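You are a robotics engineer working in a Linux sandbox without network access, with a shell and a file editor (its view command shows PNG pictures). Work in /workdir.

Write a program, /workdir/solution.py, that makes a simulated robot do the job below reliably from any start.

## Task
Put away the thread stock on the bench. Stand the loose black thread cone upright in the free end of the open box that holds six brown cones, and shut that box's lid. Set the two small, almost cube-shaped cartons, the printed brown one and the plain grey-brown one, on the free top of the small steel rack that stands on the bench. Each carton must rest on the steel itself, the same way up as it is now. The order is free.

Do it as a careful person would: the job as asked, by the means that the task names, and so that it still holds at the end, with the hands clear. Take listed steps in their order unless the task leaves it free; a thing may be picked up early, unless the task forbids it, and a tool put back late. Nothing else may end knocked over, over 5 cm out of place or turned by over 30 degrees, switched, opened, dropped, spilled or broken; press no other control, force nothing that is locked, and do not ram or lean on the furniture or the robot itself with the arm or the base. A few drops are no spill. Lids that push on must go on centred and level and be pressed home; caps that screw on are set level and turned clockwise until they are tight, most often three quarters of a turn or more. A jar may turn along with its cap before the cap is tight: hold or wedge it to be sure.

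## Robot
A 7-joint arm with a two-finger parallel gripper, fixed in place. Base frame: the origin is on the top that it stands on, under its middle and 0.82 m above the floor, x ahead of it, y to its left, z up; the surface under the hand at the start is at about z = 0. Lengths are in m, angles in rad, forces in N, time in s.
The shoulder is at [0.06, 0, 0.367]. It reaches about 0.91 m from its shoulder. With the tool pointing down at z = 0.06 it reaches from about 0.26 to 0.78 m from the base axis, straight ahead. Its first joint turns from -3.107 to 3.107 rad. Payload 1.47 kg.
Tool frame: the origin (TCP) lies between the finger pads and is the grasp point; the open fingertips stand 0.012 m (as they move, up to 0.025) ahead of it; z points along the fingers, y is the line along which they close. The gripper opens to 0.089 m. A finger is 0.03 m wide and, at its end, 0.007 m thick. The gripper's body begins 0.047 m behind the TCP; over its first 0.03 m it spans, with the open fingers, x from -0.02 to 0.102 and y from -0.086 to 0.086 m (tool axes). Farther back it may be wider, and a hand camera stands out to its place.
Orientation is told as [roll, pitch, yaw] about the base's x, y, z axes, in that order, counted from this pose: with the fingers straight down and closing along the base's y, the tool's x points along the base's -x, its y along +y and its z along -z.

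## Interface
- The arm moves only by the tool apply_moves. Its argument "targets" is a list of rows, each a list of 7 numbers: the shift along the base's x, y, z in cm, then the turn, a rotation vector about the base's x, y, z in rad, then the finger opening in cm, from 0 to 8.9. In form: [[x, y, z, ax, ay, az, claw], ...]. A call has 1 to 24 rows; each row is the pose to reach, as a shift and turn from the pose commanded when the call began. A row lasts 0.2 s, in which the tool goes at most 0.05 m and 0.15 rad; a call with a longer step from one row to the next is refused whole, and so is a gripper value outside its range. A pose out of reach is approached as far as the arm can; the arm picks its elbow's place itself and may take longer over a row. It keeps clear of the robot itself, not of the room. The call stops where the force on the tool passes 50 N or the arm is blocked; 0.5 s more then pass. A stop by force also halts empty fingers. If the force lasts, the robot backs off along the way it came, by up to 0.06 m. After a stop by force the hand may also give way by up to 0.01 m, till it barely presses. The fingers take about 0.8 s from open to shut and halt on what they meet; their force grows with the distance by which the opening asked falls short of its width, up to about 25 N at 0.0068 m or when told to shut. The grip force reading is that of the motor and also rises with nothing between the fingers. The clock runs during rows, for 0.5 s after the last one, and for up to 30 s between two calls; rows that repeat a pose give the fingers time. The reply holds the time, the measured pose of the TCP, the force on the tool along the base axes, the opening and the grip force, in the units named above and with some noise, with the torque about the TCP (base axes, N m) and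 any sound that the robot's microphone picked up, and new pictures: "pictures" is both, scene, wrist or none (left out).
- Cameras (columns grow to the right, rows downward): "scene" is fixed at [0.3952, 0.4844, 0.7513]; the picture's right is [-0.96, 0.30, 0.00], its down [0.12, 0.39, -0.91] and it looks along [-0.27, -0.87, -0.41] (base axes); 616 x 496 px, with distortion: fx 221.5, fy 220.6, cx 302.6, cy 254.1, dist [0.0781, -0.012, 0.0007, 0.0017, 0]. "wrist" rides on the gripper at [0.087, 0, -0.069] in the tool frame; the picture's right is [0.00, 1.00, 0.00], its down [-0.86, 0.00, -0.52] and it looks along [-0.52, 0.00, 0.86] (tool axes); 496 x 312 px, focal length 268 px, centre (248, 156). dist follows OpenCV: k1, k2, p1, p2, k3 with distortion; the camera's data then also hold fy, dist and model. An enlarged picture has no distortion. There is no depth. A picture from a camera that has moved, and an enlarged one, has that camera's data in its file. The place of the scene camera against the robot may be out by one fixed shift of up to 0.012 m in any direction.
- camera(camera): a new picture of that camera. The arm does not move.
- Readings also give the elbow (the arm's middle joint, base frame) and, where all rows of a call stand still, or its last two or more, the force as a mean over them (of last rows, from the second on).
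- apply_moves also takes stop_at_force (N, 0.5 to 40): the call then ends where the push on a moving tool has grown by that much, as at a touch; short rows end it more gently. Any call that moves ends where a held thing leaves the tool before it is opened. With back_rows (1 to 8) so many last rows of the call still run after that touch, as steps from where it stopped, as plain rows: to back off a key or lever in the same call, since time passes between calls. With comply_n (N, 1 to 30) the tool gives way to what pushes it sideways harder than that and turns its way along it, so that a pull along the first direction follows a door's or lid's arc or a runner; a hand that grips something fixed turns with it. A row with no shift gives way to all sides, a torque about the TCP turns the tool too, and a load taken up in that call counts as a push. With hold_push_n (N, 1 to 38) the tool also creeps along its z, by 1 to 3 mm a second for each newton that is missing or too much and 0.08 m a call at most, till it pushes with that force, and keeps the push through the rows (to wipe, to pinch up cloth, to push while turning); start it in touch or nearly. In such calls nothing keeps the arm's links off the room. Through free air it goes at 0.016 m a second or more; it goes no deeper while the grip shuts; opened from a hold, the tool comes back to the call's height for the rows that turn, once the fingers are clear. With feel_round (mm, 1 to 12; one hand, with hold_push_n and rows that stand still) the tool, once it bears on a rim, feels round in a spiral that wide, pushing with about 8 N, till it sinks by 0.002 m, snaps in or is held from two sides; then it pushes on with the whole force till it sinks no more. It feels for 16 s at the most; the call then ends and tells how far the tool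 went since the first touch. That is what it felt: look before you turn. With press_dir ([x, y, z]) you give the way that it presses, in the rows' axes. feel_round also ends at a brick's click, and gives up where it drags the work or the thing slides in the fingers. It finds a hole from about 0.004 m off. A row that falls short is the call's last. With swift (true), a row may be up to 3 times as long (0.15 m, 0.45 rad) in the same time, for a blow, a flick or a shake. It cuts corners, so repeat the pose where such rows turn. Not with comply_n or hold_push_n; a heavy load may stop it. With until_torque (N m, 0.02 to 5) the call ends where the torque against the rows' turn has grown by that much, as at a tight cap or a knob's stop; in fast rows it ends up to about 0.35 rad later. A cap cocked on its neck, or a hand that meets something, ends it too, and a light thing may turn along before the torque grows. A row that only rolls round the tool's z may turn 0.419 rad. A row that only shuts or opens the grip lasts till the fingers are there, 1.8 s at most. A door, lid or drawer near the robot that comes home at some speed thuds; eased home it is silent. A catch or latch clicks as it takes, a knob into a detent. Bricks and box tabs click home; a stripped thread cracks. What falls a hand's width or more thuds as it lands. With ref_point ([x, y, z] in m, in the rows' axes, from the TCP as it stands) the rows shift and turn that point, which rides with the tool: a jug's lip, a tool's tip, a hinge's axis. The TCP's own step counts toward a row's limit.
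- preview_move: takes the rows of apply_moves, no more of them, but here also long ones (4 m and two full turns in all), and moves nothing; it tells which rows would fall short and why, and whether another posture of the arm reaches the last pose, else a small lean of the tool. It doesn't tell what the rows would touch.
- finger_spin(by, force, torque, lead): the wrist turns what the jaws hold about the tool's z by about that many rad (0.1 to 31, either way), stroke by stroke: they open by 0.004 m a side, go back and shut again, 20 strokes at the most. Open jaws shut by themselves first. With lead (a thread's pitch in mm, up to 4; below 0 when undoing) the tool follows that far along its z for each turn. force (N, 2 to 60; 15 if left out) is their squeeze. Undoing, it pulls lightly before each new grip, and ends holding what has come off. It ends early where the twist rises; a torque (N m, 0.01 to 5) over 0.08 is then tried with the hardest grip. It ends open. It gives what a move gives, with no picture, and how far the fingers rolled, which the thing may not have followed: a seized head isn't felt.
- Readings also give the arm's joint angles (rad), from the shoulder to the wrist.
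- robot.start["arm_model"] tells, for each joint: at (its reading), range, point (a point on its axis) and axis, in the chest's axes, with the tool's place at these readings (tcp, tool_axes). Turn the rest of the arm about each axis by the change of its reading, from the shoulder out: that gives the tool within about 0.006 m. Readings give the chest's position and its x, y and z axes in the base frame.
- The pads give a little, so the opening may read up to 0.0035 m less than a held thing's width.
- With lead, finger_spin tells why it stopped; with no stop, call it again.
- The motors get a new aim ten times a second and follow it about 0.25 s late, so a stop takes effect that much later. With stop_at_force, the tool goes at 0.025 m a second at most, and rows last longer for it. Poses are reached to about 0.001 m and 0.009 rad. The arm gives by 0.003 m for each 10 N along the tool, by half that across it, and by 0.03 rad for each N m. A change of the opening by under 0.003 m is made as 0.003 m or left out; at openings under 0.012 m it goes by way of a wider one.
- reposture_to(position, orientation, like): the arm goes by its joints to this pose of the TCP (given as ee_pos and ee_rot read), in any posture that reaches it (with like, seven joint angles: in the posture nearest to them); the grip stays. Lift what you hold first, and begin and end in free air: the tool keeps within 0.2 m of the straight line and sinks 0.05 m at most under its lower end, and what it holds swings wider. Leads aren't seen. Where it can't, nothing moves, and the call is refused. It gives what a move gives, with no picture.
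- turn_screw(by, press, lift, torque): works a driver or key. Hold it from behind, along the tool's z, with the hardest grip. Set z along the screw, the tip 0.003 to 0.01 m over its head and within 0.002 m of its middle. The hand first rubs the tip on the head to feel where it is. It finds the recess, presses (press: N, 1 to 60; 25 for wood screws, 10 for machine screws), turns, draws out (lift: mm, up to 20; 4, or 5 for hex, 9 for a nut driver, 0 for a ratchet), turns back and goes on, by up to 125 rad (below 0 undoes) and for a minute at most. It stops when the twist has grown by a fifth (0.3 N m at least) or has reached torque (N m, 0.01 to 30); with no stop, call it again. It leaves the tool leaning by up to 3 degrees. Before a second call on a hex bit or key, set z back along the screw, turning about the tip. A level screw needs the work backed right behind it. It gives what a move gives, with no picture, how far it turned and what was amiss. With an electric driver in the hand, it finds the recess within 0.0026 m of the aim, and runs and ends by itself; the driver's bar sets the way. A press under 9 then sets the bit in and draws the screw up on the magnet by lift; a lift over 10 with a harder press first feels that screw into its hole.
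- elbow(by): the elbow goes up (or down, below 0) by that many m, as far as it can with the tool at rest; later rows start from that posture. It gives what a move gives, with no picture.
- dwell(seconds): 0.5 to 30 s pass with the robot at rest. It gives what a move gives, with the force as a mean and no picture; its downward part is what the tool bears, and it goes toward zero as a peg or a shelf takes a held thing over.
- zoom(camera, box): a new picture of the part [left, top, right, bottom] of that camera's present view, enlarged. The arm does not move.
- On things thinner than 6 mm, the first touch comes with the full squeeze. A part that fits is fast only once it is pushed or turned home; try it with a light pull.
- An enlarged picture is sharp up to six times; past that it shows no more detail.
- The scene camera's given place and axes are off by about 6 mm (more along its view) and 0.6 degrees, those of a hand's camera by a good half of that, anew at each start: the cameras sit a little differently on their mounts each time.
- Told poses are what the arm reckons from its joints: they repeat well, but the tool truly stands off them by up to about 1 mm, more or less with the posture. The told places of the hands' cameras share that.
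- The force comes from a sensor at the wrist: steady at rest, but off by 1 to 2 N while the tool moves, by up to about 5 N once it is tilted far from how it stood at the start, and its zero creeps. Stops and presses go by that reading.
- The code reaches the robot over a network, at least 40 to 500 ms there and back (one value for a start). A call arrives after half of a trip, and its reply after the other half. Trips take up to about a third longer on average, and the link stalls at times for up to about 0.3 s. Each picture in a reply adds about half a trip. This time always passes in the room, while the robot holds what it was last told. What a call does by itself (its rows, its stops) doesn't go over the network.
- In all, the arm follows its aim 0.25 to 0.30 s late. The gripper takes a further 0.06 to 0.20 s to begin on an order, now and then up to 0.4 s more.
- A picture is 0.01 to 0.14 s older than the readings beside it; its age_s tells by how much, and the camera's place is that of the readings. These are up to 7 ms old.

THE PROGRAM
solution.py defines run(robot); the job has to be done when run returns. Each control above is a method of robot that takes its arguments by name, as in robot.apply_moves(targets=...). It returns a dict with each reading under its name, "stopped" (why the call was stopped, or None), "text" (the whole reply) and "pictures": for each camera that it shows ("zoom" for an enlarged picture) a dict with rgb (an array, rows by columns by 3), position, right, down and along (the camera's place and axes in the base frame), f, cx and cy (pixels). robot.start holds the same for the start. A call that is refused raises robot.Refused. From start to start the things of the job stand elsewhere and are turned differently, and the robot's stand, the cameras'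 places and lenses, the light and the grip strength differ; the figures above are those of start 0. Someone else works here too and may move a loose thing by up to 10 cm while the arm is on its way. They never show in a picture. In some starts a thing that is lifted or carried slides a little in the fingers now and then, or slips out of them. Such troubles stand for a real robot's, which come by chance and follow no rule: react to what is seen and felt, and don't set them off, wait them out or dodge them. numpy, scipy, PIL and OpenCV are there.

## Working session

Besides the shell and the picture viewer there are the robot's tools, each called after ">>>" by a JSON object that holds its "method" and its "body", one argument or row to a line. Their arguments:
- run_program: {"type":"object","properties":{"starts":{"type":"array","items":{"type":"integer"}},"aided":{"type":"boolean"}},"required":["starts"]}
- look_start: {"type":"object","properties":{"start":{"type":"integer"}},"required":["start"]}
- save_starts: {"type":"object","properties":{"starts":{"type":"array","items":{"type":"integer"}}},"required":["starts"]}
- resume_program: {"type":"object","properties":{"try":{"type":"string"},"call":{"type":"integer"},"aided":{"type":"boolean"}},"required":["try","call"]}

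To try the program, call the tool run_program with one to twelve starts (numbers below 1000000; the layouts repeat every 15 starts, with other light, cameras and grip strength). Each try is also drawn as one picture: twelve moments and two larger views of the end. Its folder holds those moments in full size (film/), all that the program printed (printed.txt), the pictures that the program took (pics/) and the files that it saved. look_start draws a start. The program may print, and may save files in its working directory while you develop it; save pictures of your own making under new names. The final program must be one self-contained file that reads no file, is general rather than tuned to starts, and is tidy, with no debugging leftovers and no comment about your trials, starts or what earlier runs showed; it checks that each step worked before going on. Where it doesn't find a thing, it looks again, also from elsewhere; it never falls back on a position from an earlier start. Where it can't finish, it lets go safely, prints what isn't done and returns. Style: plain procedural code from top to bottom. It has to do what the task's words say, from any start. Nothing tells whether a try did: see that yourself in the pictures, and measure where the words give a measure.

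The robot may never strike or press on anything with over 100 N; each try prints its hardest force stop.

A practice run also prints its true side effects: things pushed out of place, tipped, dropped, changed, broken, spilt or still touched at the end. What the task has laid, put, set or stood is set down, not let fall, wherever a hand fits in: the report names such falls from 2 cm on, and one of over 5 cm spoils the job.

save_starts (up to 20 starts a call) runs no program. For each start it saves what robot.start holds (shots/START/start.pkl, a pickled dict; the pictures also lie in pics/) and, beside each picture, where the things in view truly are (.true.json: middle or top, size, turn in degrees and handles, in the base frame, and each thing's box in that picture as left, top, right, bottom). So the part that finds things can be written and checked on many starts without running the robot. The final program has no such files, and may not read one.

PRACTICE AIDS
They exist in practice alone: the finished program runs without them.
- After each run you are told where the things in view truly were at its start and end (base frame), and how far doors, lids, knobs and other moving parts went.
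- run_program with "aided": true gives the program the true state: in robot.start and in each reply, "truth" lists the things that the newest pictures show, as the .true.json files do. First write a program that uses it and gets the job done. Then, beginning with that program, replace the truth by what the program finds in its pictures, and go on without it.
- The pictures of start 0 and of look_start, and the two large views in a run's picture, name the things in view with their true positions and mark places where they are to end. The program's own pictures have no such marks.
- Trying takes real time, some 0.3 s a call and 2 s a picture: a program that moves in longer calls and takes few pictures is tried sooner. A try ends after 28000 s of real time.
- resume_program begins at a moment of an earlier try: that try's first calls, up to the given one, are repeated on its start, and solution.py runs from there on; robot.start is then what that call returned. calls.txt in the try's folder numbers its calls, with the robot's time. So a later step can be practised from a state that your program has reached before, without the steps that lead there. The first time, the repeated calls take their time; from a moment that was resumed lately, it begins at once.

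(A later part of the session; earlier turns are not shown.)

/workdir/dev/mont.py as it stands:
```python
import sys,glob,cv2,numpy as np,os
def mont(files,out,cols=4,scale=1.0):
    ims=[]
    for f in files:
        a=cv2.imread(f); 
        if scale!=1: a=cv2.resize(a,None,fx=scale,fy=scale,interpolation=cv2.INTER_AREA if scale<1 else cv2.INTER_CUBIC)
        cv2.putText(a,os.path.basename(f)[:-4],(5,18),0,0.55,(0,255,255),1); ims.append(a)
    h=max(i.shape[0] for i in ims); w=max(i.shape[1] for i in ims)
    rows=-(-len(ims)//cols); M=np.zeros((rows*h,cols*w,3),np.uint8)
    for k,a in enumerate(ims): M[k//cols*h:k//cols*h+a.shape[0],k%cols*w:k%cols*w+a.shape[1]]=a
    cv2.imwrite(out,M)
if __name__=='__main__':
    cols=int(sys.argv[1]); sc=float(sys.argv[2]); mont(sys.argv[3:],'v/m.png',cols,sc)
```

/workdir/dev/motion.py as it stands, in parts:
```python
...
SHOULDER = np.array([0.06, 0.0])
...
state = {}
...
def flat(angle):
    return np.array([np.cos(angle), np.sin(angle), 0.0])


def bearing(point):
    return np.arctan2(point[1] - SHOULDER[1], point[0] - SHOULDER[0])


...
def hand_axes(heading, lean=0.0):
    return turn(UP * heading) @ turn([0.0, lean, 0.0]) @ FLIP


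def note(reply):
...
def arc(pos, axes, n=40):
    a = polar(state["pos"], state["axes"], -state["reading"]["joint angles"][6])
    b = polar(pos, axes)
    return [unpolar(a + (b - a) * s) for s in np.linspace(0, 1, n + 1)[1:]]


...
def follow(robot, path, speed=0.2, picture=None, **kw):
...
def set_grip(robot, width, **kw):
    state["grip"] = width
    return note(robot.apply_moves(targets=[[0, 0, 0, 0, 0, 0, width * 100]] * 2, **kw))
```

>>> {"method": "run_program", "body": {
  "starts": [0],
  "aided": true
}}

```text
start 0: the program ran to its end; ended at 149 s after 58 calls; force stops 0; side effects: none; picture: runs/005_start0/film.png
truly, at the start (base frame, m): thread cone middle [0.55, -0.12, 0.042], turned 90.0 degrees; rack box 4 top [0.48, -0.27, 0.003], turned 90.0 degrees; lid middle [0.48, -0.337, 0.154], turned to 105.0 degrees (shut 0.0, open 130.0); Sitarvik thread box middle [0.163, -0.221, 0.05], turned 41.0 degrees; bench rack shelf top [0.112, -0.49, 0.27], turned 90.0 degrees; grey thread box middle [0.04, -0.22, 0.043], turned 90.0 degrees
truly, at the end (base frame, m): lid middle [0.481, -0.264, 0.096], turned to -0.0 degrees (shut 0.0, open 130.0); Sitarvik thread box middle [0.113, -0.525, 0.32], turned 90.0 degrees; bench rack shelf top [0.112, -0.49, 0.27], turned 90.0 degrees; grey thread box middle [0.112, -0.41, 0.313], turned -180.0 degrees; lid middle [-0.046, -0.49, 0.366], turned to -0.0 degrees (shut 0.0, open 130.0); Sitarvik box of orange thread middle [-0.041, -0.49, 0.318], turned 180.0 degrees; lid middle [-0.265, -0.49, 0.366], turned to -0.0 degrees (shut 0.0, open 130.0); Sitarvik box of blue thread middle [-0.26, -0.49, 0.318], turned -180.0 degrees
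truly, parts that move: lid turns from 0 (shut) to 130 (open) degrees: 105 at the start, -0 to 105 on the way, -0 at the end; sample drawer slides from 0 (shut) to 320 (open) mm: 0 at the start, 0 to 0 on the way, 0 at the end; lid turns from 0 (shut) to 130 (open) degrees: 105 at the start, 29.6 to 105 on the way, 29.6 at the end; lid turns from 0 (shut) to 130 (open) degrees: -0 at the start, -0 to -0 on the way, -0 at the end; lid turns from 0 (shut) to 130 (open) degrees: 105 at the start, 105 to 105 on the way, 105 at the end; lid turns from 0 (shut) to 130 (open) degrees: -0 at the start, -0 to -0 on the way, -0 at the end; lid turns from 0 (shut) to 130 (open) degrees: -0 at the start, -0 to -0 on the way, -0 at the end; lid turns from 0 (shut) to 130 (open) degrees: -0 at the start, -0 to -0 on the way, -0 at the end
.763, -0.017, 1.197, -1.456] None {}
out [0.1122, -0.5243, 0.4654] [-0.002, 0.002, 3.136] F [-0.2, 0.1, 0.2] None w 0.0887 0.0 [-1.539, 0.19, 0.077, 1.41, -0.012, 1.545, -1.459] None {}
{'name': 'Sitarvik thread box', 'centre': [0.113, -0.525, 0.32], 'size': [0.075, 0.11, 0.1], 'yaw': 90.0, 'tilt': 0, 'foot_top_z': [0.27, 0.37]}
hi [0.0404, -0.2199, 0.4494] [0.005, -0.002, 1.574] F [0.0, 0.0, 0.0] None w 0.0887 0.1 [-1.827, -0.88, 0.096, 2.375, 0.07, 1.646, -0.194] None {}
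hover [0.0404, -0.2205, 0.2104] [0.005, -0.003, 1.574] F [0.0, 0.3, 0.2] None w 0.0887 0.0 [-1.789, -0.789, 0.166, 3.03, 0.143, 0.902, -0.195] None {}
hover [0.0394, -0.2198, 0.1199] [0.005, -0.003, 1.574] F [0.0, 0.2, 0.3] None w 0.0887 0.1 [-1.78, -0.337, 0.182, 3.119, 0.157, 0.363, -0.188] None {}
down [0.04, -0.2202, 0.06] [0.005, -0.002, 1.574] F [0.0, -0.2, 0.0] None w 0.0887 0.1 [-1.688, 0.129, -0.19, 3.037, -0.717, -0.028, 0.407] None {}
grip [0.0401, -0.2199, 0.0603] [0.005, -0.002, 1.574] F [-0.2, 1.4, 5.7] [-0.27, 0.22, 1.06] w 0.0792 9.3 [-1.689, 0.126, -0.187, 3.039, -0.716, -0.026, 0.407] None {}
up [0.0395, -0.2201, 0.3699] [0.005, -0.003, 1.574] F [0.0, 0.2, -2.3] None w 0.0789 9.3 [-1.923, -0.951, 0.18, 2.628, 0.141, 1.459, -0.269] None {}
{'name': 'grey thread box', 'centre': [0.039, -0.22, 0.352], 'size': [0.11, 0.08, 0.085], 'yaw': 90.0, 'tilt': 0, 'foot_top_z': [0.31, 0.395]}
over [0.1132, -0.4099, 0.3694] [-0.003, 0.004, 3.138] F [-0.2, 0.1, -2.0] None w 0.0789 9.4 [-1.538, -0.211, 0.086, 2.142, 0.023, 1.215, -1.459] None {}
  stopped: stopped in row 14: the force on the tool changed by as much as was asked; the commanded pose now lies on the row's line, as far along as the tool got [0.1, 0.3, -1.8] [0.1116, -0.4103, 0.33]
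set [0.1116, -0.4103, 0.33] [-0.003, 0.003, -3.136] F [0.1, 0.3, -1.8] None w 0.0789 8.6 [-1.522, -0.183, 0.072, 2.227, 0.019, 1.101, -1.466] stopped in row 14: the force on the tool changed by as much as was asked; the commanded pose now lies on the row's line, as far along as the tool got {}
open [0.1115, -0.4102, 0.3302] [-0.003, 0.003, -3.136] F [0.0, 0.2, 0.2] [0.07, 0.26, -0.22] w 0.0887 0.0 [-1.522, -0.183, 0.07, 2.227, 0.019, 1.101, -1.468] None {}
out [0.1121, -0.4099, 0.4502] [-0.003, 0.003, -3.136] F [0.0, 0.1, 0.3] None w 0.0887 0.1 [-1.489, -0.216, 0.037, 1.915, 0.012, 1.445, -1.459] None {}
{'name': 'grey thread box', 'centre': [0.112, -0.41, 0.313], 'size': [0.11, 0.08, 0.085], 'yaw': -180.0, 'tilt': 0, 'foot_top_z': [0.27, 0.355]}
```

```bash
cd /workdir; cut -c1-230 runs/005_start0/printed.txt | head -90
```

```text
hover [0.5492, -0.1204, 0.218] [0.002, -0.195, -1.574] F [-0.1, -0.2, 0.0] None w 0.07 0.1 [-0.387, 0.237, 0.222, 2.098, -0.34, 0.806, -1.506] None {}
hover [0.5501, -0.1199, 0.1277] [0.002, -0.195, -1.574] F [-0.1, 0.3, -0.1] None w 0.07 0.1 [-0.403, 0.433, 0.216, 2.121, -0.503, 0.614, -1.36] None {}
down [0.5502, -0.1199, 0.0681] [0.002, -0.195, -1.574] F [-0.1, 0.4, 0.0] None w 0.07 0.1 [-0.356, 0.579, 0.148, 2.096, -0.595, 0.497, -1.271] None {}
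grip [0.5501, -0.12, 0.0683] [0.002, -0.195, -1.574] F [-0.4, 0.2, 0.1] [-0.29, 0.27, 0.09] w 0.0376 25.1 [-0.356, 0.579, 0.148, 2.096, -0.595, 0.499, -1.271] None {}
up [0.5504, -0.1202, 0.1976] [0.002, -0.195, -1.574] F [-0.1, 0.5, -0.8] None w 0.0376 24.9 [-0.436, 0.281, 0.269, 2.107, -0.389, 0.764, -1.464] None {}
{'name': 'thread cone', 'centre': [0.48, -0.295, 0.048], 'size': [0.045, 0.045, 0.09], 'yaw': -122.0, 'tilt': 0, 'foot_top_z': [0.003, 0.093]}
over [0.404, -0.2602, 0.198] [0.002, -0.195, -1.574] F [0.0, 0.2, -0.6] None w 0.0376 25.0 [-0.696, 0.024, 0.096, 2.459, -0.307, 0.567, -1.915] None {}
in [0.4058, -0.26, 0.0904] [0.002, -0.195, -1.574] F [0.1, 0.2, -0.7] None w 0.0376 25.3 [-0.632, 0.342, -0.017, 2.447, -0.578, 0.276, -1.663] None {}
  stopped: stopped in row 8: the force on the tool changed by as much as was asked; the commanded pose now lies on the row's line, as far along as the tool got [-0.3, 0.6, 0.8] [0.4048, -0.2598, 0.0712]
set [0.4048, -0.2598, 0.0712] [0.002, -0.195, -1.574] F [-0.3, 0.6, 0.8] None w 0.0376 25.0 [-0.602, 0.403, -0.058, 2.433, -0.627, 0.227, -1.616] stopped in row 8: the force on the tool changed by as much as was asked; the command
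t: 29.1
ee_pos: [0.4048, -0.2598, 0.0712]
ee_rot: [0.002, -0.195, -1.574]
force: [-0.3, 0.6, 0.8]
torque: [-0.02, 0.03, -0.01]
grip_width: 0.0376
grip_force: 25.0
joint angles: [-0.602, 0.403, -0.058, 2.433, -0.627, 0.227, -1.616]
elbow: [0.1929, -0.0952, 0.616]
joints allow a turn about the tool's z of: [5.934, -1.745]
chest position: [-0.0001, -0.0002, 0.367]
chest axes: [[1.0, 0.0, 0.0], [0.0, 1.0, 0.0], [0.0, 0.0, 1.0]]
stopped in row 8: the force on the tool changed by as much as was asked; the commanded pose now lies on the row's line, as far along as the tool got
open [0.4048, -0.2599, 0.0712] [0.002, -0.195, -1.574] F [0.1, 0.3, 0.2] [-0.12, 0.29, 0.28] w 0.0553 0.0 [-0.602, 0.403, -0.058, 2.433, -0.627, 0.227, -1.616] None {}
out [0.4052, -0.2602, 0.26] [0.002, -0.195, -1.574] F [0.1, 0.4, 0.0] None w 0.0553 0.2 [-0.679, -0.106, 0.094, 2.398, -0.223, 0.752, -1.995] None {}
{'name': 'thread cone', 'centre': [0.66, -0.16, 0.054], 'size': [0.048, 0.048, 0.108], 'yaw': -120.0, 'tilt': 0, 'foot_top_z': [0.0, 0.108]}
behind [0.4798, -0.3879, 0.26] [0.0, 0.003, -1.573] F [-0.1, 0.5, -0.3] None w 0.0 18.7 [-0.775, 0.4, 0.033, 1.71, -0.012, 1.033, -2.307] None {}
behind [0.4803, -0.387, 0.2027] [-0.004, -0.005, -1.563] F [0.1, 0.0, 0.1] None w 0.0 19.5 [-0.768, 0.473, 0.03, 1.778, -0.026, 0.89, -2.302] None {}
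lid 105 [0.4799, -0.3646, 0.2034] [0.0, 0.001, -1.572] F [-0.1, -0.1, -0.3] None w 0.0 19.3 [-0.75, 0.426, 0.038, 1.847, -0.019, 0.871, -2.271] None {}
    -0.0 chest axes: [[1.0, 0.0, 0.0], [0.0, 1.0, 0.0], [0.0, 0.0, 1.0]]
lid 98 [0.4801, -0.3552, 0.2056] [0.0, 0.002, -1.574] F [-0.1, 0.0, 0.0] None w 0.0 18.9 [-0.742, 0.405, 0.044, 1.871, -0.021, 0.867, -2.257] None {}
    -0.0 chest axes: [[1.0, 0.0, 0.0], [0.0, 1.0, 0.0], [0.0, 0.0, 1.0]]
lid 91 [0.4798, -0.3439, 0.2078] [-0.002, 0.002, -1.572] F [0.0, -0.1, -0.1] None w 0.0 19.6 [-0.73, 0.38, 0.047, 1.902, -0.021, 0.862, -2.241] None {}
    -0.0 chest axes: [[1.0, 0.0, 0.0], [0.0, 1.0, 0.0], [0.0, 0.0, 1.0]]
lid 84 [0.4802, -0.3342, 0.2091] [0.007, 0.0, -1.566] F [-0.4, 0.0, -0.1] None w 0.0 19.8 [-0.723, 0.356, 0.054, 1.936, -0.019, 0.843, -2.236] None {}
    -0.0 chest axes: [[1.0, 0.0, 0.0], [0.0, 1.0, 0.0], [0.0, 0.0, 1.0]]
lid 77 [0.4795, -0.3227, 0.2076] [-0.003, -0.007, -1.574] F [0.1, -0.1, 0.0] None w 0.0 19.6 [-0.703, 0.339, 0.054, 1.965, -0.033, 0.836, -2.197] None {}
    -0.0 chest axes: [[1.0, 0.0, 0.0], [0.0, 1.0, 0.0], [0.0, 0.0, 1.0]]
lid 70 [0.4804, -0.3135, 0.2053] [0.0, 0.002, -1.576] F [-0.2, 0.1, 0.0] None w 0.0 19.7 [-0.698, 0.33, 0.061, 1.986, -0.024, 0.827, -2.19] None {}
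    -0.0 chest axes: [[1.0, 0.0, 0.0], [0.0, 1.0, 0.0], [0.0, 0.0, 1.0]]
lid 63 [0.4798, -0.3021, 0.2025] [0.0, 0.002, -1.568] F [0.0, -0.1, 0.1] None w 0.0 19.4 [-0.688, 0.314, 0.066, 2.019, -0.026, 0.81, -2.18] None {}
    -0.0 chest axes: [[1.0, 0.0, 0.0], [0.0, 1.0, 0.0], [0.0, 0.0, 1.0]]
lid 56 [0.4806, -0.2917, 0.1973] [0.0, 0.002, -1.568] F [0.2, -0.1, 0.0] None w 0.0 19.3 [-0.675, 0.307, 0.072, 2.046, -0.03, 0.791, -2.161] None {}
    -0.0 chest axes: [[1.0, 0.0, 0.0], [0.0, 1.0, 0.0], [0.0, 0.0, 1.0]]
lid 49 [0.4793, -0.2819, 0.193] [0.0, 0.002, -1.568] F [0.1, -0.2, 0.2] None w 0.0 19.7 [-0.667, 0.297, 0.077, 2.077, -0.03, 0.771, -2.147] None {}
    -0.0 chest axes: [[1.0, 0.0, 0.0], [0.0, 1.0, 0.0], [0.0, 0.0, 1.0]]
lid 42 [0.4805, -0.2739, 0.1859] [-0.003, -0.007, -1.576] F [0.2, 0.0, 0.0] None w 0.0 19.8 [-0.649, 0.298, 0.077, 2.098, -0.044, 0.745, -2.11] None {}
    -0.0 chest axes: [[1.0, 0.0, 0.0], [0.0, 1.0, 0.0], [0.0, 0.0, 1.0]]
lid 35 [0.4798, -0.2643, 0.1779] [0.0, 0.002, -1.568] F [0.0, -0.1, 0.0] None w 0.0 19.7 [-0.644, 0.3, 0.084, 2.124, -0.035, 0.721, -2.112] None {}
    -0.0 chest axes: [[1.0, 0.0, 0.0], [0.0, 1.0, 0.0], [0.0, 0.0, 1.0]]
lid 28 [0.4801, -0.2575, 0.1697] [0.0, 0.002, -1.568] F [-0.1, 0.0, 0.2] None w 0.0 19.0 [-0.635, 0.307, 0.087, 2.142, -0.038, 0.696, -2.098] None {}
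    -0.0 chest axes: [[1.0, 0.0, 0.0], [0.0, 1.0, 0.0], [0.0, 0.0, 1.0]]
lid 21 [0.48, -0.2506, 0.1611] [0.0, 0.002, -1.576] F [-0.1, -0.1, -0.1] None w 0.0 19.3 [-0.625, 0.316, 0.087, 2.161, -0.042, 0.668, -2.075] None {}
    23.1 chest axes: [[1.0, 0.0, 0.0], [0.0, 1.0, 0.0], [0.0, 0.0, 1.0]]
lid 14 [0.4798, -0.246, 0.1511] [0.0, 0.002, -1.567] F [0.1, -0.1, 0.1] None w 0.0 19.5 [-0.62, 0.332, 0.091, 2.175, -0.047, 0.639, -2.072] None {}
    16.6 chest axes: [[1.0, 0.0, 0.0], [0.0, 1.0, 0.0], [0.0, 0.0, 1.0]]
lid 7 [0.48, -0.2413, 0.1425] [0.0, 0.0, -1.567] F [-0.6, -1.4, 1.9] None w 0.0 19.2 [-0.613, 0.346, 0.091, 2.185, -0.051, 0.613, -2.059] None {}
    11.2 chest axes: [[1.0, 0.0, 0.0], [0.0, 1.0, 0.0], [0.0, 0.0, 1.0]]
lid 0 [0.4804, -0.2392, 0.1341] [0.0, -0.008, -1.576] F [-2.5, -1.9, 7.4] None w 0.0 19.3 [-0.599, 0.361, 0.082, 2.194, -0.066, 0.585, -2.032] None {}
    6.4 chest axes: [[1.0, 0.0, 0.0001], [0.0, 1.0, -0.0001], [-0.0001, 0.0001, 1.0]]
  stopped: stopped in row 8: the force on the tool changed by as much as was asked; the commanded pose now lies on the row's line, as far along as the tool got [-0.3, 0.9, 2.3] [0.4811, -0.2378, 0.1234]
press [0.4811, -0.2378, 0.1234] [0.004, 0.0, -1.576] F [-0.3, 0.9, 2.3] None w 0.0 19.4 [-0.606, 0.387, 0.089, 2.194, -0.059, 0.56, -2.039] stopped in row 8: the force on the tool changed by as much as was asked; the commanded pos
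t: 75.3
ee_pos: [0.4811, -0.2378, 0.1234]
ee_rot: [0.004, 0.0, -1.576]
force: [-0.3, 0.9, 2.3]
torque: [0.03, 0.02, 0.01]
grip_width: 0.0
grip_force: 19.4
joint angles: [-0.606, 0.387, 0.089, 2.194, -0.059, 0.56, -2.039]
elbow: [0.194, -0.087, 0.6192]
joints allow a turn about the tool's z of: [5.934, -1.745]
chest position: [-0.0001, -0.0002, 0.367]
chest axes: [[1.0, 0.0, 0.0], [0.0, 1.0, 0.0], [0.0, 0.0, 1.0]]
heard: thud
stopped in row 8: the force on the tool changed by as much as was asked; the commanded pose now lies on the row's line, as far along as the tool got {'name': 'lid', 'centre': [0.481, -0.264, 0.096], 'handles': [[0.481, -0.219, 0.0
up [0.4801, -0.2373, 0.2727] [-0.002, 0.002, -1.567] F [0.0, 0.0, -0.3] None w 0.0 19.9 [-0.618, 0.103, 0.106, 2.08, -0.012, 0.96, -2.079] None {}
{'name': 'lid', 'centre': [0.7, -0.514, 0.098], 'handles': [[0.696, -0.457, 0.098]], 'moves': 'turns', 'axis': [1.0, 0.07, 0.0], 'pivot': [0.705, -0.585, 0.098], 'now': -0.0, 'shut_open': [0.0, 130.0]}
hi [0.163, -0.2212, 0.4506] [-0.003, 0.0, 2.288] F [0.1, -0.1, 0.2] None w 0.0887 0.1 [-1.51, -0.822, 0.218, 2.33, 0.162, 1.623, -0.499] None {}
hover [0.1629, -0.2207, 0.2244] [-0.003, -0.002, 2.29] F [0.1, 0.0, 0.1] None w 0.0887 0.1 [-1.45, -0.73, 0.353, 2.936, 0.295, 0.927, -0.511] None {}
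hover [0.1636, -0.2211, 0.1355] [-0.003, -0.002, 2.29] F [0.0, 0.1, 0.0] None w 0.0887 0.1 [-1.475, -0.351, 0.45, 3.03, 0.353, 0.456, -0.515] None {}
down [0.1626, -0.2206, 0.075] [-0.002, 0.0, 2.29] F [0.0, 0.1, 0.2] None w 0.0887 0.0 [-1.63, 0.047, 0.424, 3.021, -0.213, 0.08, -0.143] None {}
grip [0.1625, -0.2203, 0.0749] [-0.002, -0.002, 2.29] F [-0.1, 0.1, 0.0] [-0.18, 0.45, 1.23] w 0.074 9.5 [-1.628, 0.047, 0.422, 3.023, -0.216, 0.08, -0.14] None {}
up [0.1629, -0.2216, 0.3849] [-0.002, -0.004, 2.29] F [-0.2, 0.2, -2.6] None w 0.074 9.0 [-1.569, -0.878, 0.295, 2.534, 0.225, 1.468, -0.552] None {}
{'name': 'Sitarvik thread box', 'centre': [0.163, -0.222, 0.36], 'size': [0.075, 0.11, 0.1], 'yaw': 41.0, 'tilt': 0, 'foot_top_z': [0.31, 0.41]}
over [0.1121, -0.5253, 0.3852] [-0.002, 0.004, 3.136] F [-0.1, 0.4, -2.3] None w 0.074 9.5 [-1.574, 0.171, 0.112, 1.665, -0.017, 1.307, -1.456] None {}
  stopped: stopped in row 14: the force on the tool changed by as much as was asked; the commanded pose now lies on the row's line, as far along as the tool got [-0.1, 0.2, -1.7] [0.1127, -0.5253, 0.3449]
set [0.1127, -0.5253, 0.3449] [-0.004, 0.002, 3.136] F [-0.1, 0.2, -1.7] None w 0.074 8.9 [-1.564, 0.185, 0.101, 1.761, -0.017, 1.199, -1.454] stopped in row 14: the force on the tool changed by as much as was asked; the commanded
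open [0.1117, -0.5251, 0.3449] [-0.004, 0.002, 3.136] F [-0.2, 0.2, 0.2] [-0.09, 0.1, -0.32] w 0.0887 0.1 [-1.566, 0.185, 0.101, 1.763, -0.017, 1.197, -1.456] None {}
out [0.1122, -0.5243, 0.4654] [-0.002, 0.002, 3.136] F [-0.2, 0.1, 0.2] None w 0.0887 0.0 [-1.539, 0.19, 0.077, 1.41, -0.012, 1.545, -1.459] None {}
```

View /workdir/runs/005_start0/film.png

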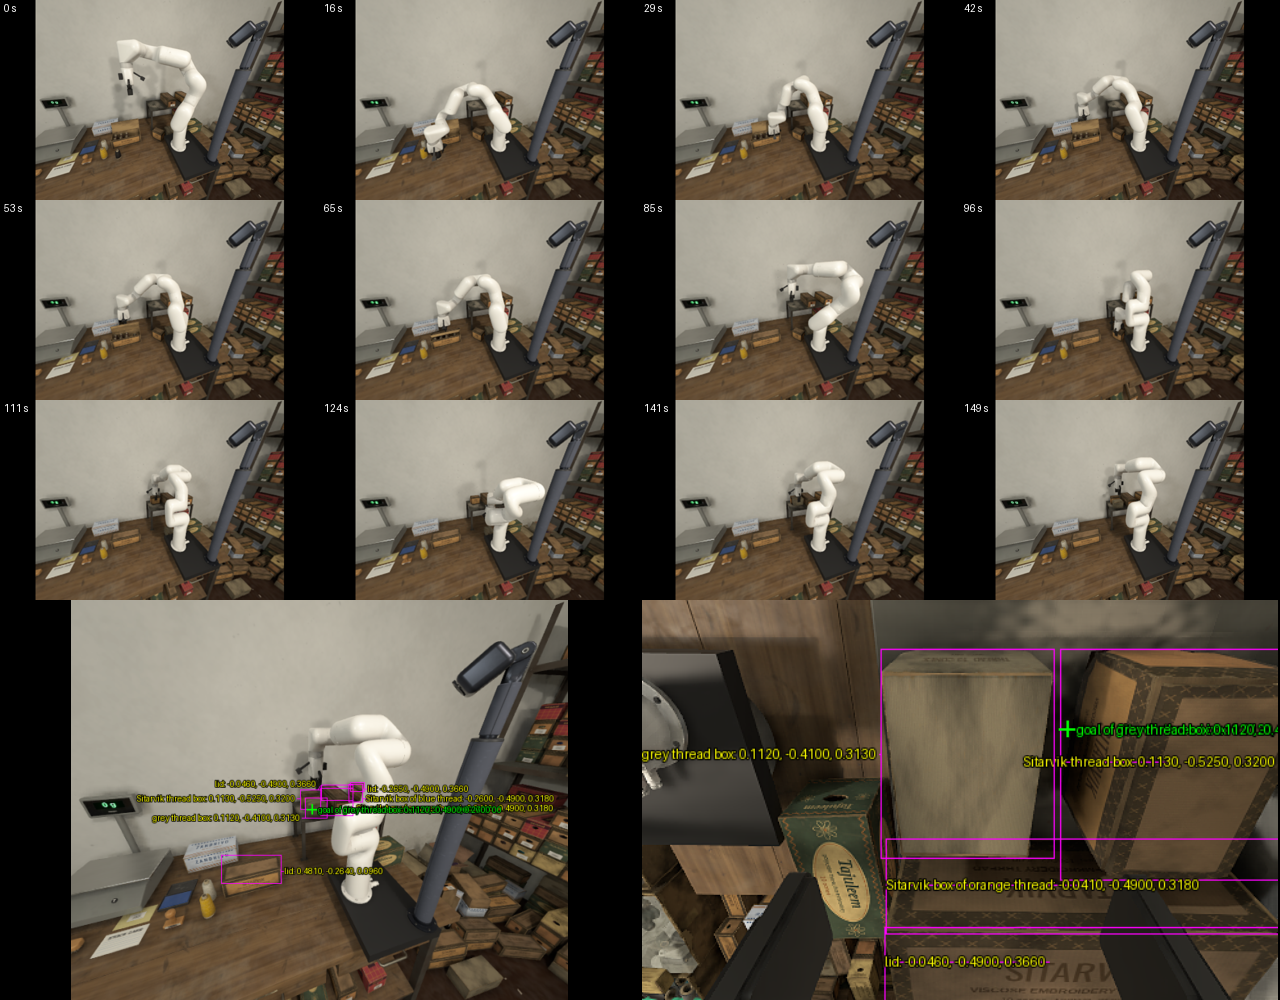

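```bash
cd /workdir; ls runs/005_start0/pics/*.png | xargs -n1 basename | tr '\n' ' '; P=runs/005_start0/pics; python3 dev/mont.py 4 1 $(ls $P/*wrist.png | sed -n '2,14p;20p;26p;29,31p;33,34p')
```

```text
000_scene.png 000_wrist.png 004_wrist.png 005_wrist.png 006_wrist.png 008_wrist.png 009_wrist.png 010_wrist.png 012_wrist.png 013_wrist.png 015_zoom.png 016_wrist.png 017_wrist.png 020_wrist.png 021_scene.png 021_wrist.png 022_wrist.png 023_wrist.png 024_wrist.png 026_wrist.png 027_wrist.png 028_wrist.png 030_wrist.png 031_wrist.png 032_wrist.png 034_wrist.png 035_wrist.png 036_wrist.png 038_wrist.png 039_wrist.png 040_wrist.png 042_wrist.png 043_wrist.png 044_zoom.png 045_wrist.png 050_wrist.png 051_wrist.png 053_wrist.png 054_wrist.png 056_wrist.png 057_wrist.png 059_wrist.png 060_wrist.png 062_wrist.png 063_wrist.png 066_wrist.png 067_wrist.png 069_wrist.png 070_wrist.png 071_wrist.png 073_wrist.png 074_wrist.png 076_wrist.png 077_wrist.png 078_wrist.png 
```

View /workdir/v/m.png

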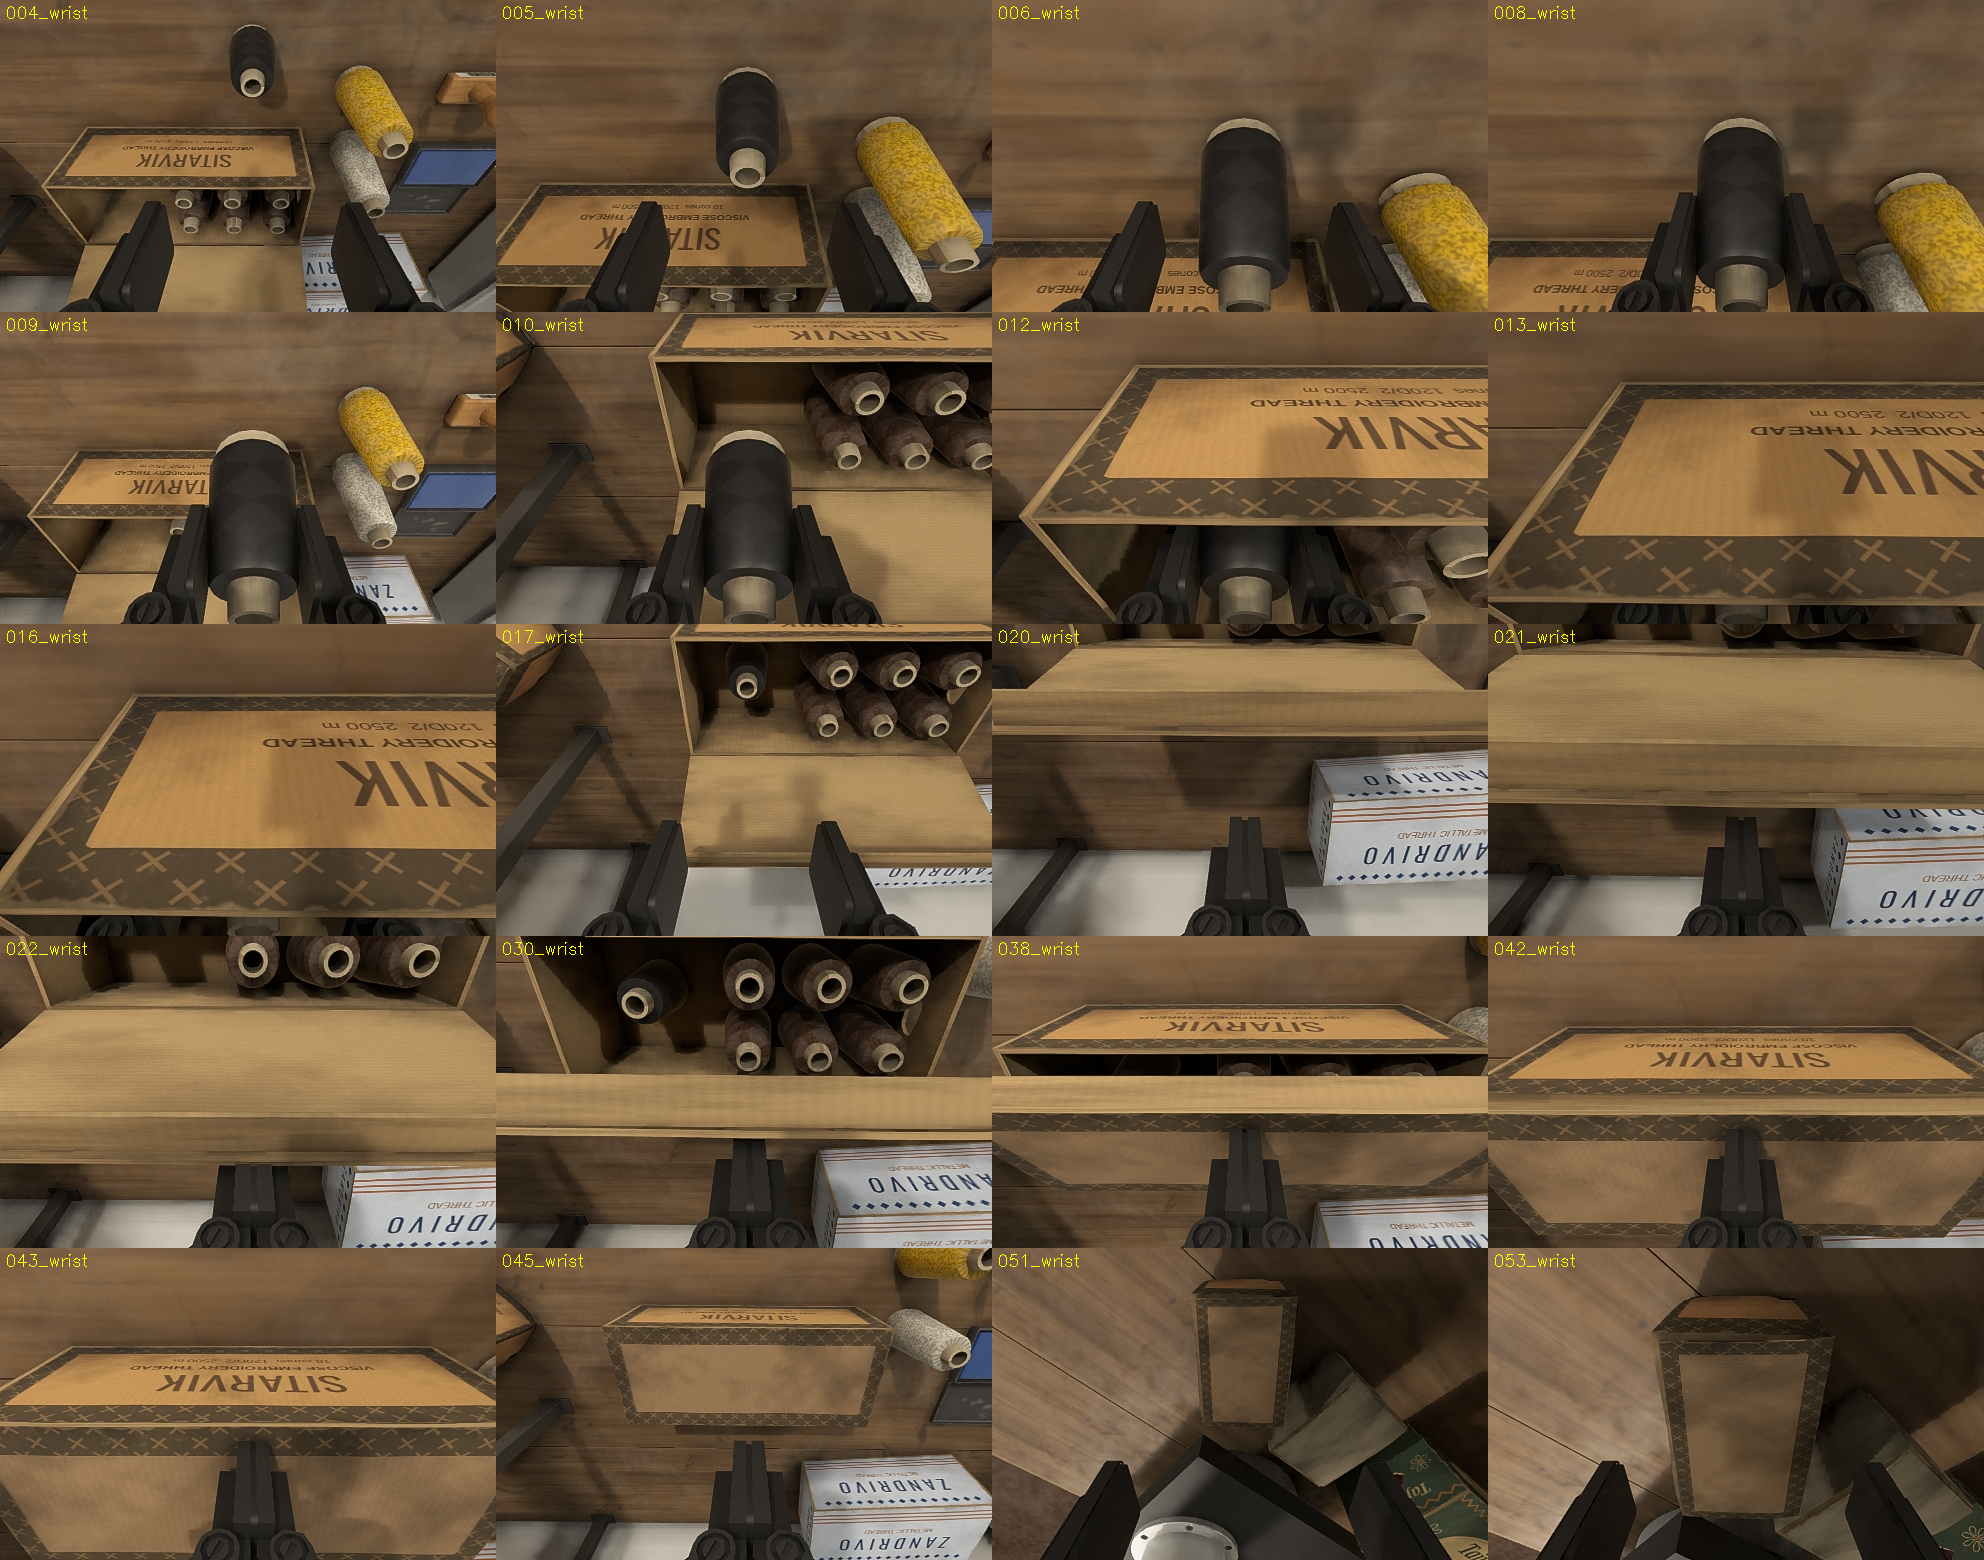

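```bash
cd /workdir; cat > dev/t1.py <<'E'

def run(robot):
    import sys; sys.stdout = open("log.txt", "w")
    note(robot.start); set_grip(robot, 0.0)
    b0 = bearing(state["pos"])
    lo, hi = max(b0 - 1.25, -2.1), min(b0 + 1.25, 1.75)
    n = int(np.ceil((hi - lo) / 0.3)) + 1
    for r_, z, roll, bs in ((0.42, 0.55, -1.57, np.linspace(lo, hi, n)), (0.28, 0.55, 1.57, np.linspace(hi, lo, n))):
        for i, b in enumerate(bs):
            pos = np.append(SHOULDER, z) + r_ * flat(b)
            r = follow(robot, arc(pos, hand_axes(b + roll, -0.4)), picture="wrist")
            print(np.round(pos - state["pos"], 4), r["joint angles"], r["elbow"], r["stopped"], r["t"])
            if i % 4 == 0:
                r = note(robot.elbow(by=0.3)); print("   elbow", r["joint angles"], r["elbow"], r["stopped"], r["t"], r["text"].split("\n")[-1])
    sys.stdout.flush()
E
cat dev/motion.py dev/t1.py > solution.py
```

```text
(no output)
```

>>> {"method": "run_program", "body": {
  "starts": [2,3,7,11,12,14]
}}

```text
start 2: the program ran to its end; ended at 44 s after 22 calls; force stops 0; side effects: none; picture: runs/006_start2/film.png
truly, at the start (base frame, m): thread cone middle [0.55, -0.12, 0.042], turned 90.0 degrees; rack box 4 top [0.48, -0.27, 0.003], turned 90.0 degrees; lid middle [0.48, -0.337, 0.154], turned to 105.0 degrees (shut 0.0, open 130.0); Sitarvik thread box middle [0.183, -0.22, 0.05], turned 102.0 degrees; bench rack shelf top [0.112, -0.49, 0.27], turned 90.0 degrees; grey thread box middle [0.04, -0.22, 0.043], turned 90.0 degrees; lid middle [-0.046, -0.49, 0.366], turned to -0.0 degrees (shut 0.0, open 130.0); Sitarvik box of orange thread middle [-0.041, -0.49, 0.318], turned -180.0 degrees; lid middle [-0.265, -0.49, 0.366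], turned to -0.0 degrees (shut 0.0, open 130.0); Sitarvik box of blue thread middle [-0.26, -0.49, 0.318], turned -180.0 degrees
truly, at the end (base frame, m): thread cone middle [0.55, -0.12, 0.042], turned 90.0 degrees; lid middle [0.48, -0.337, 0.154], turned to 105.0 degrees (shut 0.0, open 130.0); Sitarvik thread box middle [0.183, -0.22, 0.05], turned 102.0 degrees; bench rack shelf top [0.112, -0.49, 0.27], turned 90.0 degrees; grey thread box middle [0.04, -0.22, 0.043], turned 90.0 degrees; thread cone middle [-0.064, -0.39, 0.318], turned -143.0 degrees; lid middle [-0.046, -0.49, 0.366], turned to -0.0 degrees (shut 0.0, open 130.0); Sitarvik box of orange thread middle [-0.041, -0.49, 0.318], turned -180.0 degrees; lid middle [-0.265, -0.49, 0.366], turned to -0.0 degrees (shut 0.0, open 130.0); Sitarvik box of blue thread middle [-0.26, -0.49, 0.318], turned -180.0 degrees
truly, parts that move: lid turns from 0 (shut) to 130 (open) degrees: 105 at the start, 105 to 105 on the way, 105 at the end; lid turns from 0 (shut) to 130 (open) degrees: -0 at the start, -0 to -0 on the way, -0 at the end; lid turns from 0 (shut) to 130 (open) degrees: -0 at the start, -0 to -0 on the way, -0 at the end; lid turns from 0 (shut) to 130 (open) degrees: 105 at the start, 105 to 105 on the way, 105 at the end

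start 3: the program ran to its end; ended at 53 s after 24 calls; force stops 0; side effects: none; picture: runs/006_start3/film.png
truly, at the start (base frame, m): thread cone middle [0.12, 0.75, 0.042], turned 180.0 degrees; rack box 4 top [0.27, 0.68, 0.003], turned 180.0 degrees; lid middle [0.337, 0.68, 0.154], turned to 105.0 degrees (shut 0.0, open 130.0); Sitarvik thread box middle [0.22, 0.41, 0.05], turned 180.0 degrees; bench rack shelf top [0.49, 0.312, 0.27], turned 180.0 degrees; grey thread box middle [0.205, 0.272, 0.043], turned 149.0 degrees; thread cone middle [0.39, 0.136, 0.318], turned -53.0 degrees; lid middle [0.49, 0.153, 0.366], turned to -0.0 degrees (shut 0.0, open 130.0); Sitarvik box of orange thread middle [0.49, 0.159, 0.318], turned -90.0 degrees
truly, at the end (base frame, m): thread cone middle [0.12, 0.75, 0.042], turned 180.0 degrees; rack box 4 top [0.27, 0.68, 0.003], turned 180.0 degrees; lid middle [0.337, 0.68, 0.154], turned to 105.0 degrees (shut 0.0, open 130.0); Sitarvik thread box middle [0.22, 0.41, 0.05], turned 180.0 degrees; bench rack shelf top [0.49, 0.312, 0.27], turned 180.0 degrees; grey thread box middle [0.205, 0.272, 0.043], turned 149.0 degrees; lid middle [0.49, -0.066, 0.366], turned to -0.0 degrees (shut 0.0, open 130.0); Sitarvik box of blue thread middle [0.49, -0.06, 0.318], turned -90.0 degrees; lid middle [0.49, 0.153, 0.366], turned to -0.0 degrees (shut 0.0, open 130.0); Sitarvik box of orange thread middle [0.49, 0.159, 0.318], turned -90.0 degrees; lid middle [0.492, -0.04, 0.195], turned to -0.0 degrees (shut 0.0, open 130.0); Mirtavel box of maroon thread middle [0.492, -0.034, 0.147], turned -91.0 degrees
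truly, parts that move: lid turns from 0 (shut) to 130 (open) degrees: 105 at the start, 105 to 105 on the way, 105 at the end; lid turns from 0 (shut) to 130 (open) degrees: -0 at the start, -0 to -0 on the way, -0 at the end; lid turns from 0 (shut) to 130 (open) degrees: -0 at the start, -0 to -0 on the way, -0 at the end; lid turns from 0 (shut) to 130 (open) degrees: -0 at the start, -0 to -0 on the way, -0 at the end; lid turns from 0 (shut) to 130 (open) degrees: 105 at the start, 105 to 105 on the way, 105 at the end

start 7: the program ran to its end; ended at 60 s after 30 calls; force stops 0; side effects: none; picture: runs/006_start7/film.png
truly, at the start (base frame, m): thread cone middle [0.12, 0.25, 0.042], turned 180.0 degrees; lid middle [0.337, 0.18, 0.154], turned to 105.0 degrees (shut 0.0, open 130.0); Sitarvik thread box middle [0.224, -0.097, 0.05], turned 74.0 degrees; bench rack shelf top [0.49, -0.188, 0.27], turned 180.0 degrees; grey thread box middle [0.21, -0.24, 0.043], turned 171.0 degrees
truly, at the end (base frame, m): thread cone middle [0.12, 0.25, 0.042], turned 180.0 degrees; rack box 4 top [0.27, 0.18, 0.003], turned 180.0 degrees; lid middle [0.337, 0.18, 0.154], turned to 105.0 degrees (shut 0.0, open 130.0); Sitarvik thread box middle [0.224, -0.097, 0.05], turned 74.0 degrees; bench rack shelf top [0.49, -0.188, 0.27], turned 180.0 degrees; grey thread box middle [0.21, -0.24, 0.043], turned 171.0 degrees; thread cone middle [0.389, -0.364, 0.318], turned -53.0 degrees; lid middle [0.49, -0.347, 0.366], turned to -0.0 degrees (shut 0.0, open 130.0); Sitarvik box of orange thread middle [0.49, -0.341, 0.318], turned -90.0 degrees
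truly, parts that move: lid turns from 0 (shut) to 130 (open) degrees: 105 at the start, 105 to 105 on the way, 105 at the end; lid turns from 0 (shut) to 130 (open) degrees: 105 at the start, 105 to 105 on the way, 105 at the end; lid turns from 0 (shut) to 130 (open) degrees: -0 at the start, -0 to -0 on the way, -0 at the end; lid turns from 0 (shut) to 130 (open) degrees: -0 at the start, -0 to -0 on the way, -0 at the end

start 11: the program ran to its end; ended at 52 s after 26 calls; force stops 0; side effects: none; picture: runs/006_start11/film.png
truly, at the start (base frame, m): thread cone middle [0.55, -0.12, 0.042], turned 90.0 degrees; rack box 4 top [0.48, -0.27, 0.003], turned 90.0 degrees; lid middle [0.48, -0.337, 0.154], turned to 105.0 degrees (shut 0.0, open 130.0); Sitarvik thread box middle [0.161, -0.218, 0.05], turned 176.0 degrees; bench rack shelf top [0.112, -0.49, 0.27], turned 90.0 degrees; grey thread box middle [0.04, -0.22, 0.043], turned 90.0 degrees; thread cone middle [-0.064, -0.39, 0.318], turned -143.0 degrees; lid middle [-0.046, -0.49, 0.366], turned to -0.0 degrees (shut 0.0, open 130.0); Sitarvik box of orange thread middle [-0.041, -0.49, 0.318], turned -180.0 degrees
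truly, at the end (base frame, m): thread cone middle [0.55, -0.12, 0.042], turned 90.0 degrees; lid middle [0.48, -0.337, 0.154], turned to 105.0 degrees (shut 0.0, open 130.0); Sitarvik thread box middle [0.161, -0.218, 0.05], turned 176.0 degrees; bench rack shelf top [0.112, -0.49, 0.27], turned 90.0 degrees; grey thread box middle [0.04, -0.22, 0.043], turned 90.0 degrees; thread cone middle [-0.064, -0.39, 0.318], turned -143.0 degrees; lid middle [-0.046, -0.49, 0.366], turned to -0.0 degrees (shut 0.0, open 130.0); Sitarvik box of orange thread middle [-0.041, -0.49, 0.318], turned -180.0 degrees; lid middle [-0.265, -0.49, 0.366], turned to -0.0 degrees (shut 0.0, open 130.0); Sitarvik box of blue thread middle [-0.26, -0.49, 0.318], turned -180.0 degrees
truly, parts that move: lid turns from 0 (shut) to 130 (open) degrees: 105 at the start, 105 to 105 on the way, 105 at the end; lid turns from 0 (shut) to 130 (open) degrees: -0 at the start, -0 to -0 on the way, -0 at the end; lid turns from 0 (shut) to 130 (open) degrees: -0 at the start, -0 to -0 on the way, -0 at the end; lid turns from 0 (shut) to 130 (open) degrees: 105 at the start, 105 to 105 on the way, 105 at the end

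start 12: the program ran to its end; ended at 54 s after 28 calls; force stops 0; side effects: none; picture: runs/006_start12/film.png
truly, at the start (base frame, m): thread cone middle [0.5, -0.12, 0.042], turned 90.0 degrees; rack box 4 top [0.43, -0.27, 0.003], turned 90.0 degrees; lid middle [0.43, -0.337, 0.154], turned to 105.0 degrees (shut 0.0, open 130.0); Sitarvik thread box middle [0.16, -0.22, 0.05], turned 90.0 degrees; bench rack shelf top [0.062, -0.49, 0.27], turned 90.0 degrees; grey thread box middle [0.004, -0.205, 0.043], turned 133.0 degrees
truly, at the end (base frame, m): thread cone middle [0.5, -0.12, 0.042], turned 90.0 degrees; lid middle [0.43, -0.337, 0.154], turned to 105.0 degrees (shut 0.0, open 130.0); Sitarvik thread box middle [0.16, -0.22, 0.05], turned 90.0 degrees; bench rack shelf top [0.062, -0.49, 0.27], turned 90.0 degrees; grey thread box middle [0.004, -0.205, 0.043], turned 133.0 degrees; lid middle [-0.096, -0.49, 0.366], turned to -0.0 degrees (shut 0.0, open 130.0); Sitarvik box of orange thread middle [-0.091, -0.49, 0.318], turned -180.0 degrees; lid middle [-0.315, -0.49, 0.366], turned to -0.0 degrees (shut 0.0, open 130.0); Sitarvik box of blue thread middle [-0.31, -0.49, 0.318], turned -180.0 degrees
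truly, parts that move: lid turns from 0 (shut) to 130 (open) degrees: 105 at the start, 105 to 105 on the way, 105 at the end; lid turns from 0 (shut) to 130 (open) degrees: 105 at the start, 105 to 105 on the way, 105 at the end; lid turns from 0 (shut) to 130 (open) degrees: -0 at the start, -0 to -0 on the way, -0 at the end; lid turns from 0 (shut) to 130 (open) degrees: -0 at the start, -0 to -0 on the way, -0 at the end

start 14: the program ran to its end; ended at 57 s after 28 calls; force stops 0; side effects: none; picture: runs/006_start14/film.png
truly, at the start (base frame, m): thread cone middle [0.55, -0.12, 0.042], turned 90.0 degrees; rack box 4 top [0.48, -0.27, 0.003], turned 90.0 degrees; lid middle [0.48, -0.337, 0.154], turned to 105.0 degrees (shut 0.0, open 130.0); Sitarvik thread box middle [0.228, -0.214, 0.05], turned -98.0 degrees; bench rack shelf top [0.112, -0.49, 0.27], turned 90.0 degrees; grey thread box middle [0.04, -0.22, 0.043], turned 90.0 degrees
truly, at the end (base frame, m): thread cone middle [0.55, -0.12, 0.042], turned 90.0 degrees; lid middle [0.48, -0.337, 0.154], turned to 105.0 degrees (shut 0.0, open 130.0); Sitarvik thread box middle [0.228, -0.214, 0.05], turned -98.0 degrees; bench rack shelf top [0.112, -0.49, 0.27], turned 90.0 degrees; grey thread box middle [0.04, -0.22, 0.043], turned 90.0 degrees; thread cone middle [-0.064, -0.39, 0.318], turned -143.0 degrees; lid middle [-0.046, -0.49, 0.366], turned to -0.0 degrees (shut 0.0, open 130.0); Sitarvik box of orange thread middle [-0.041, -0.49, 0.318], turned 180.0 degrees; thread cone middle [-0.283, -0.39, 0.318], turned -143.0 degrees; lid middle [-0.265, -0.49, 0.366], turned to -0.0 degrees (shut 0.0, open 130.0); Sitarvik box of blue thread middle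 [-0.26, -0.49, 0.318], turned -180.0 degrees
truly, parts that move: lid turns from 0 (shut) to 130 (open) degrees: 105 at the start, 105 to 105 on the way, 105 at the end; lid turns from 0 (shut) to 130 (open) degrees: 105 at the start, 105 to 105 on the way, 105 at the end; lid turns from 0 (shut) to 130 (open) degrees: -0 at the start, -0 to -0 on the way, -0 at the end; lid turns from 0 (shut) to 130 (open) degrees: -0 at the start, -0 to -0 on the way, -0 at the end
```

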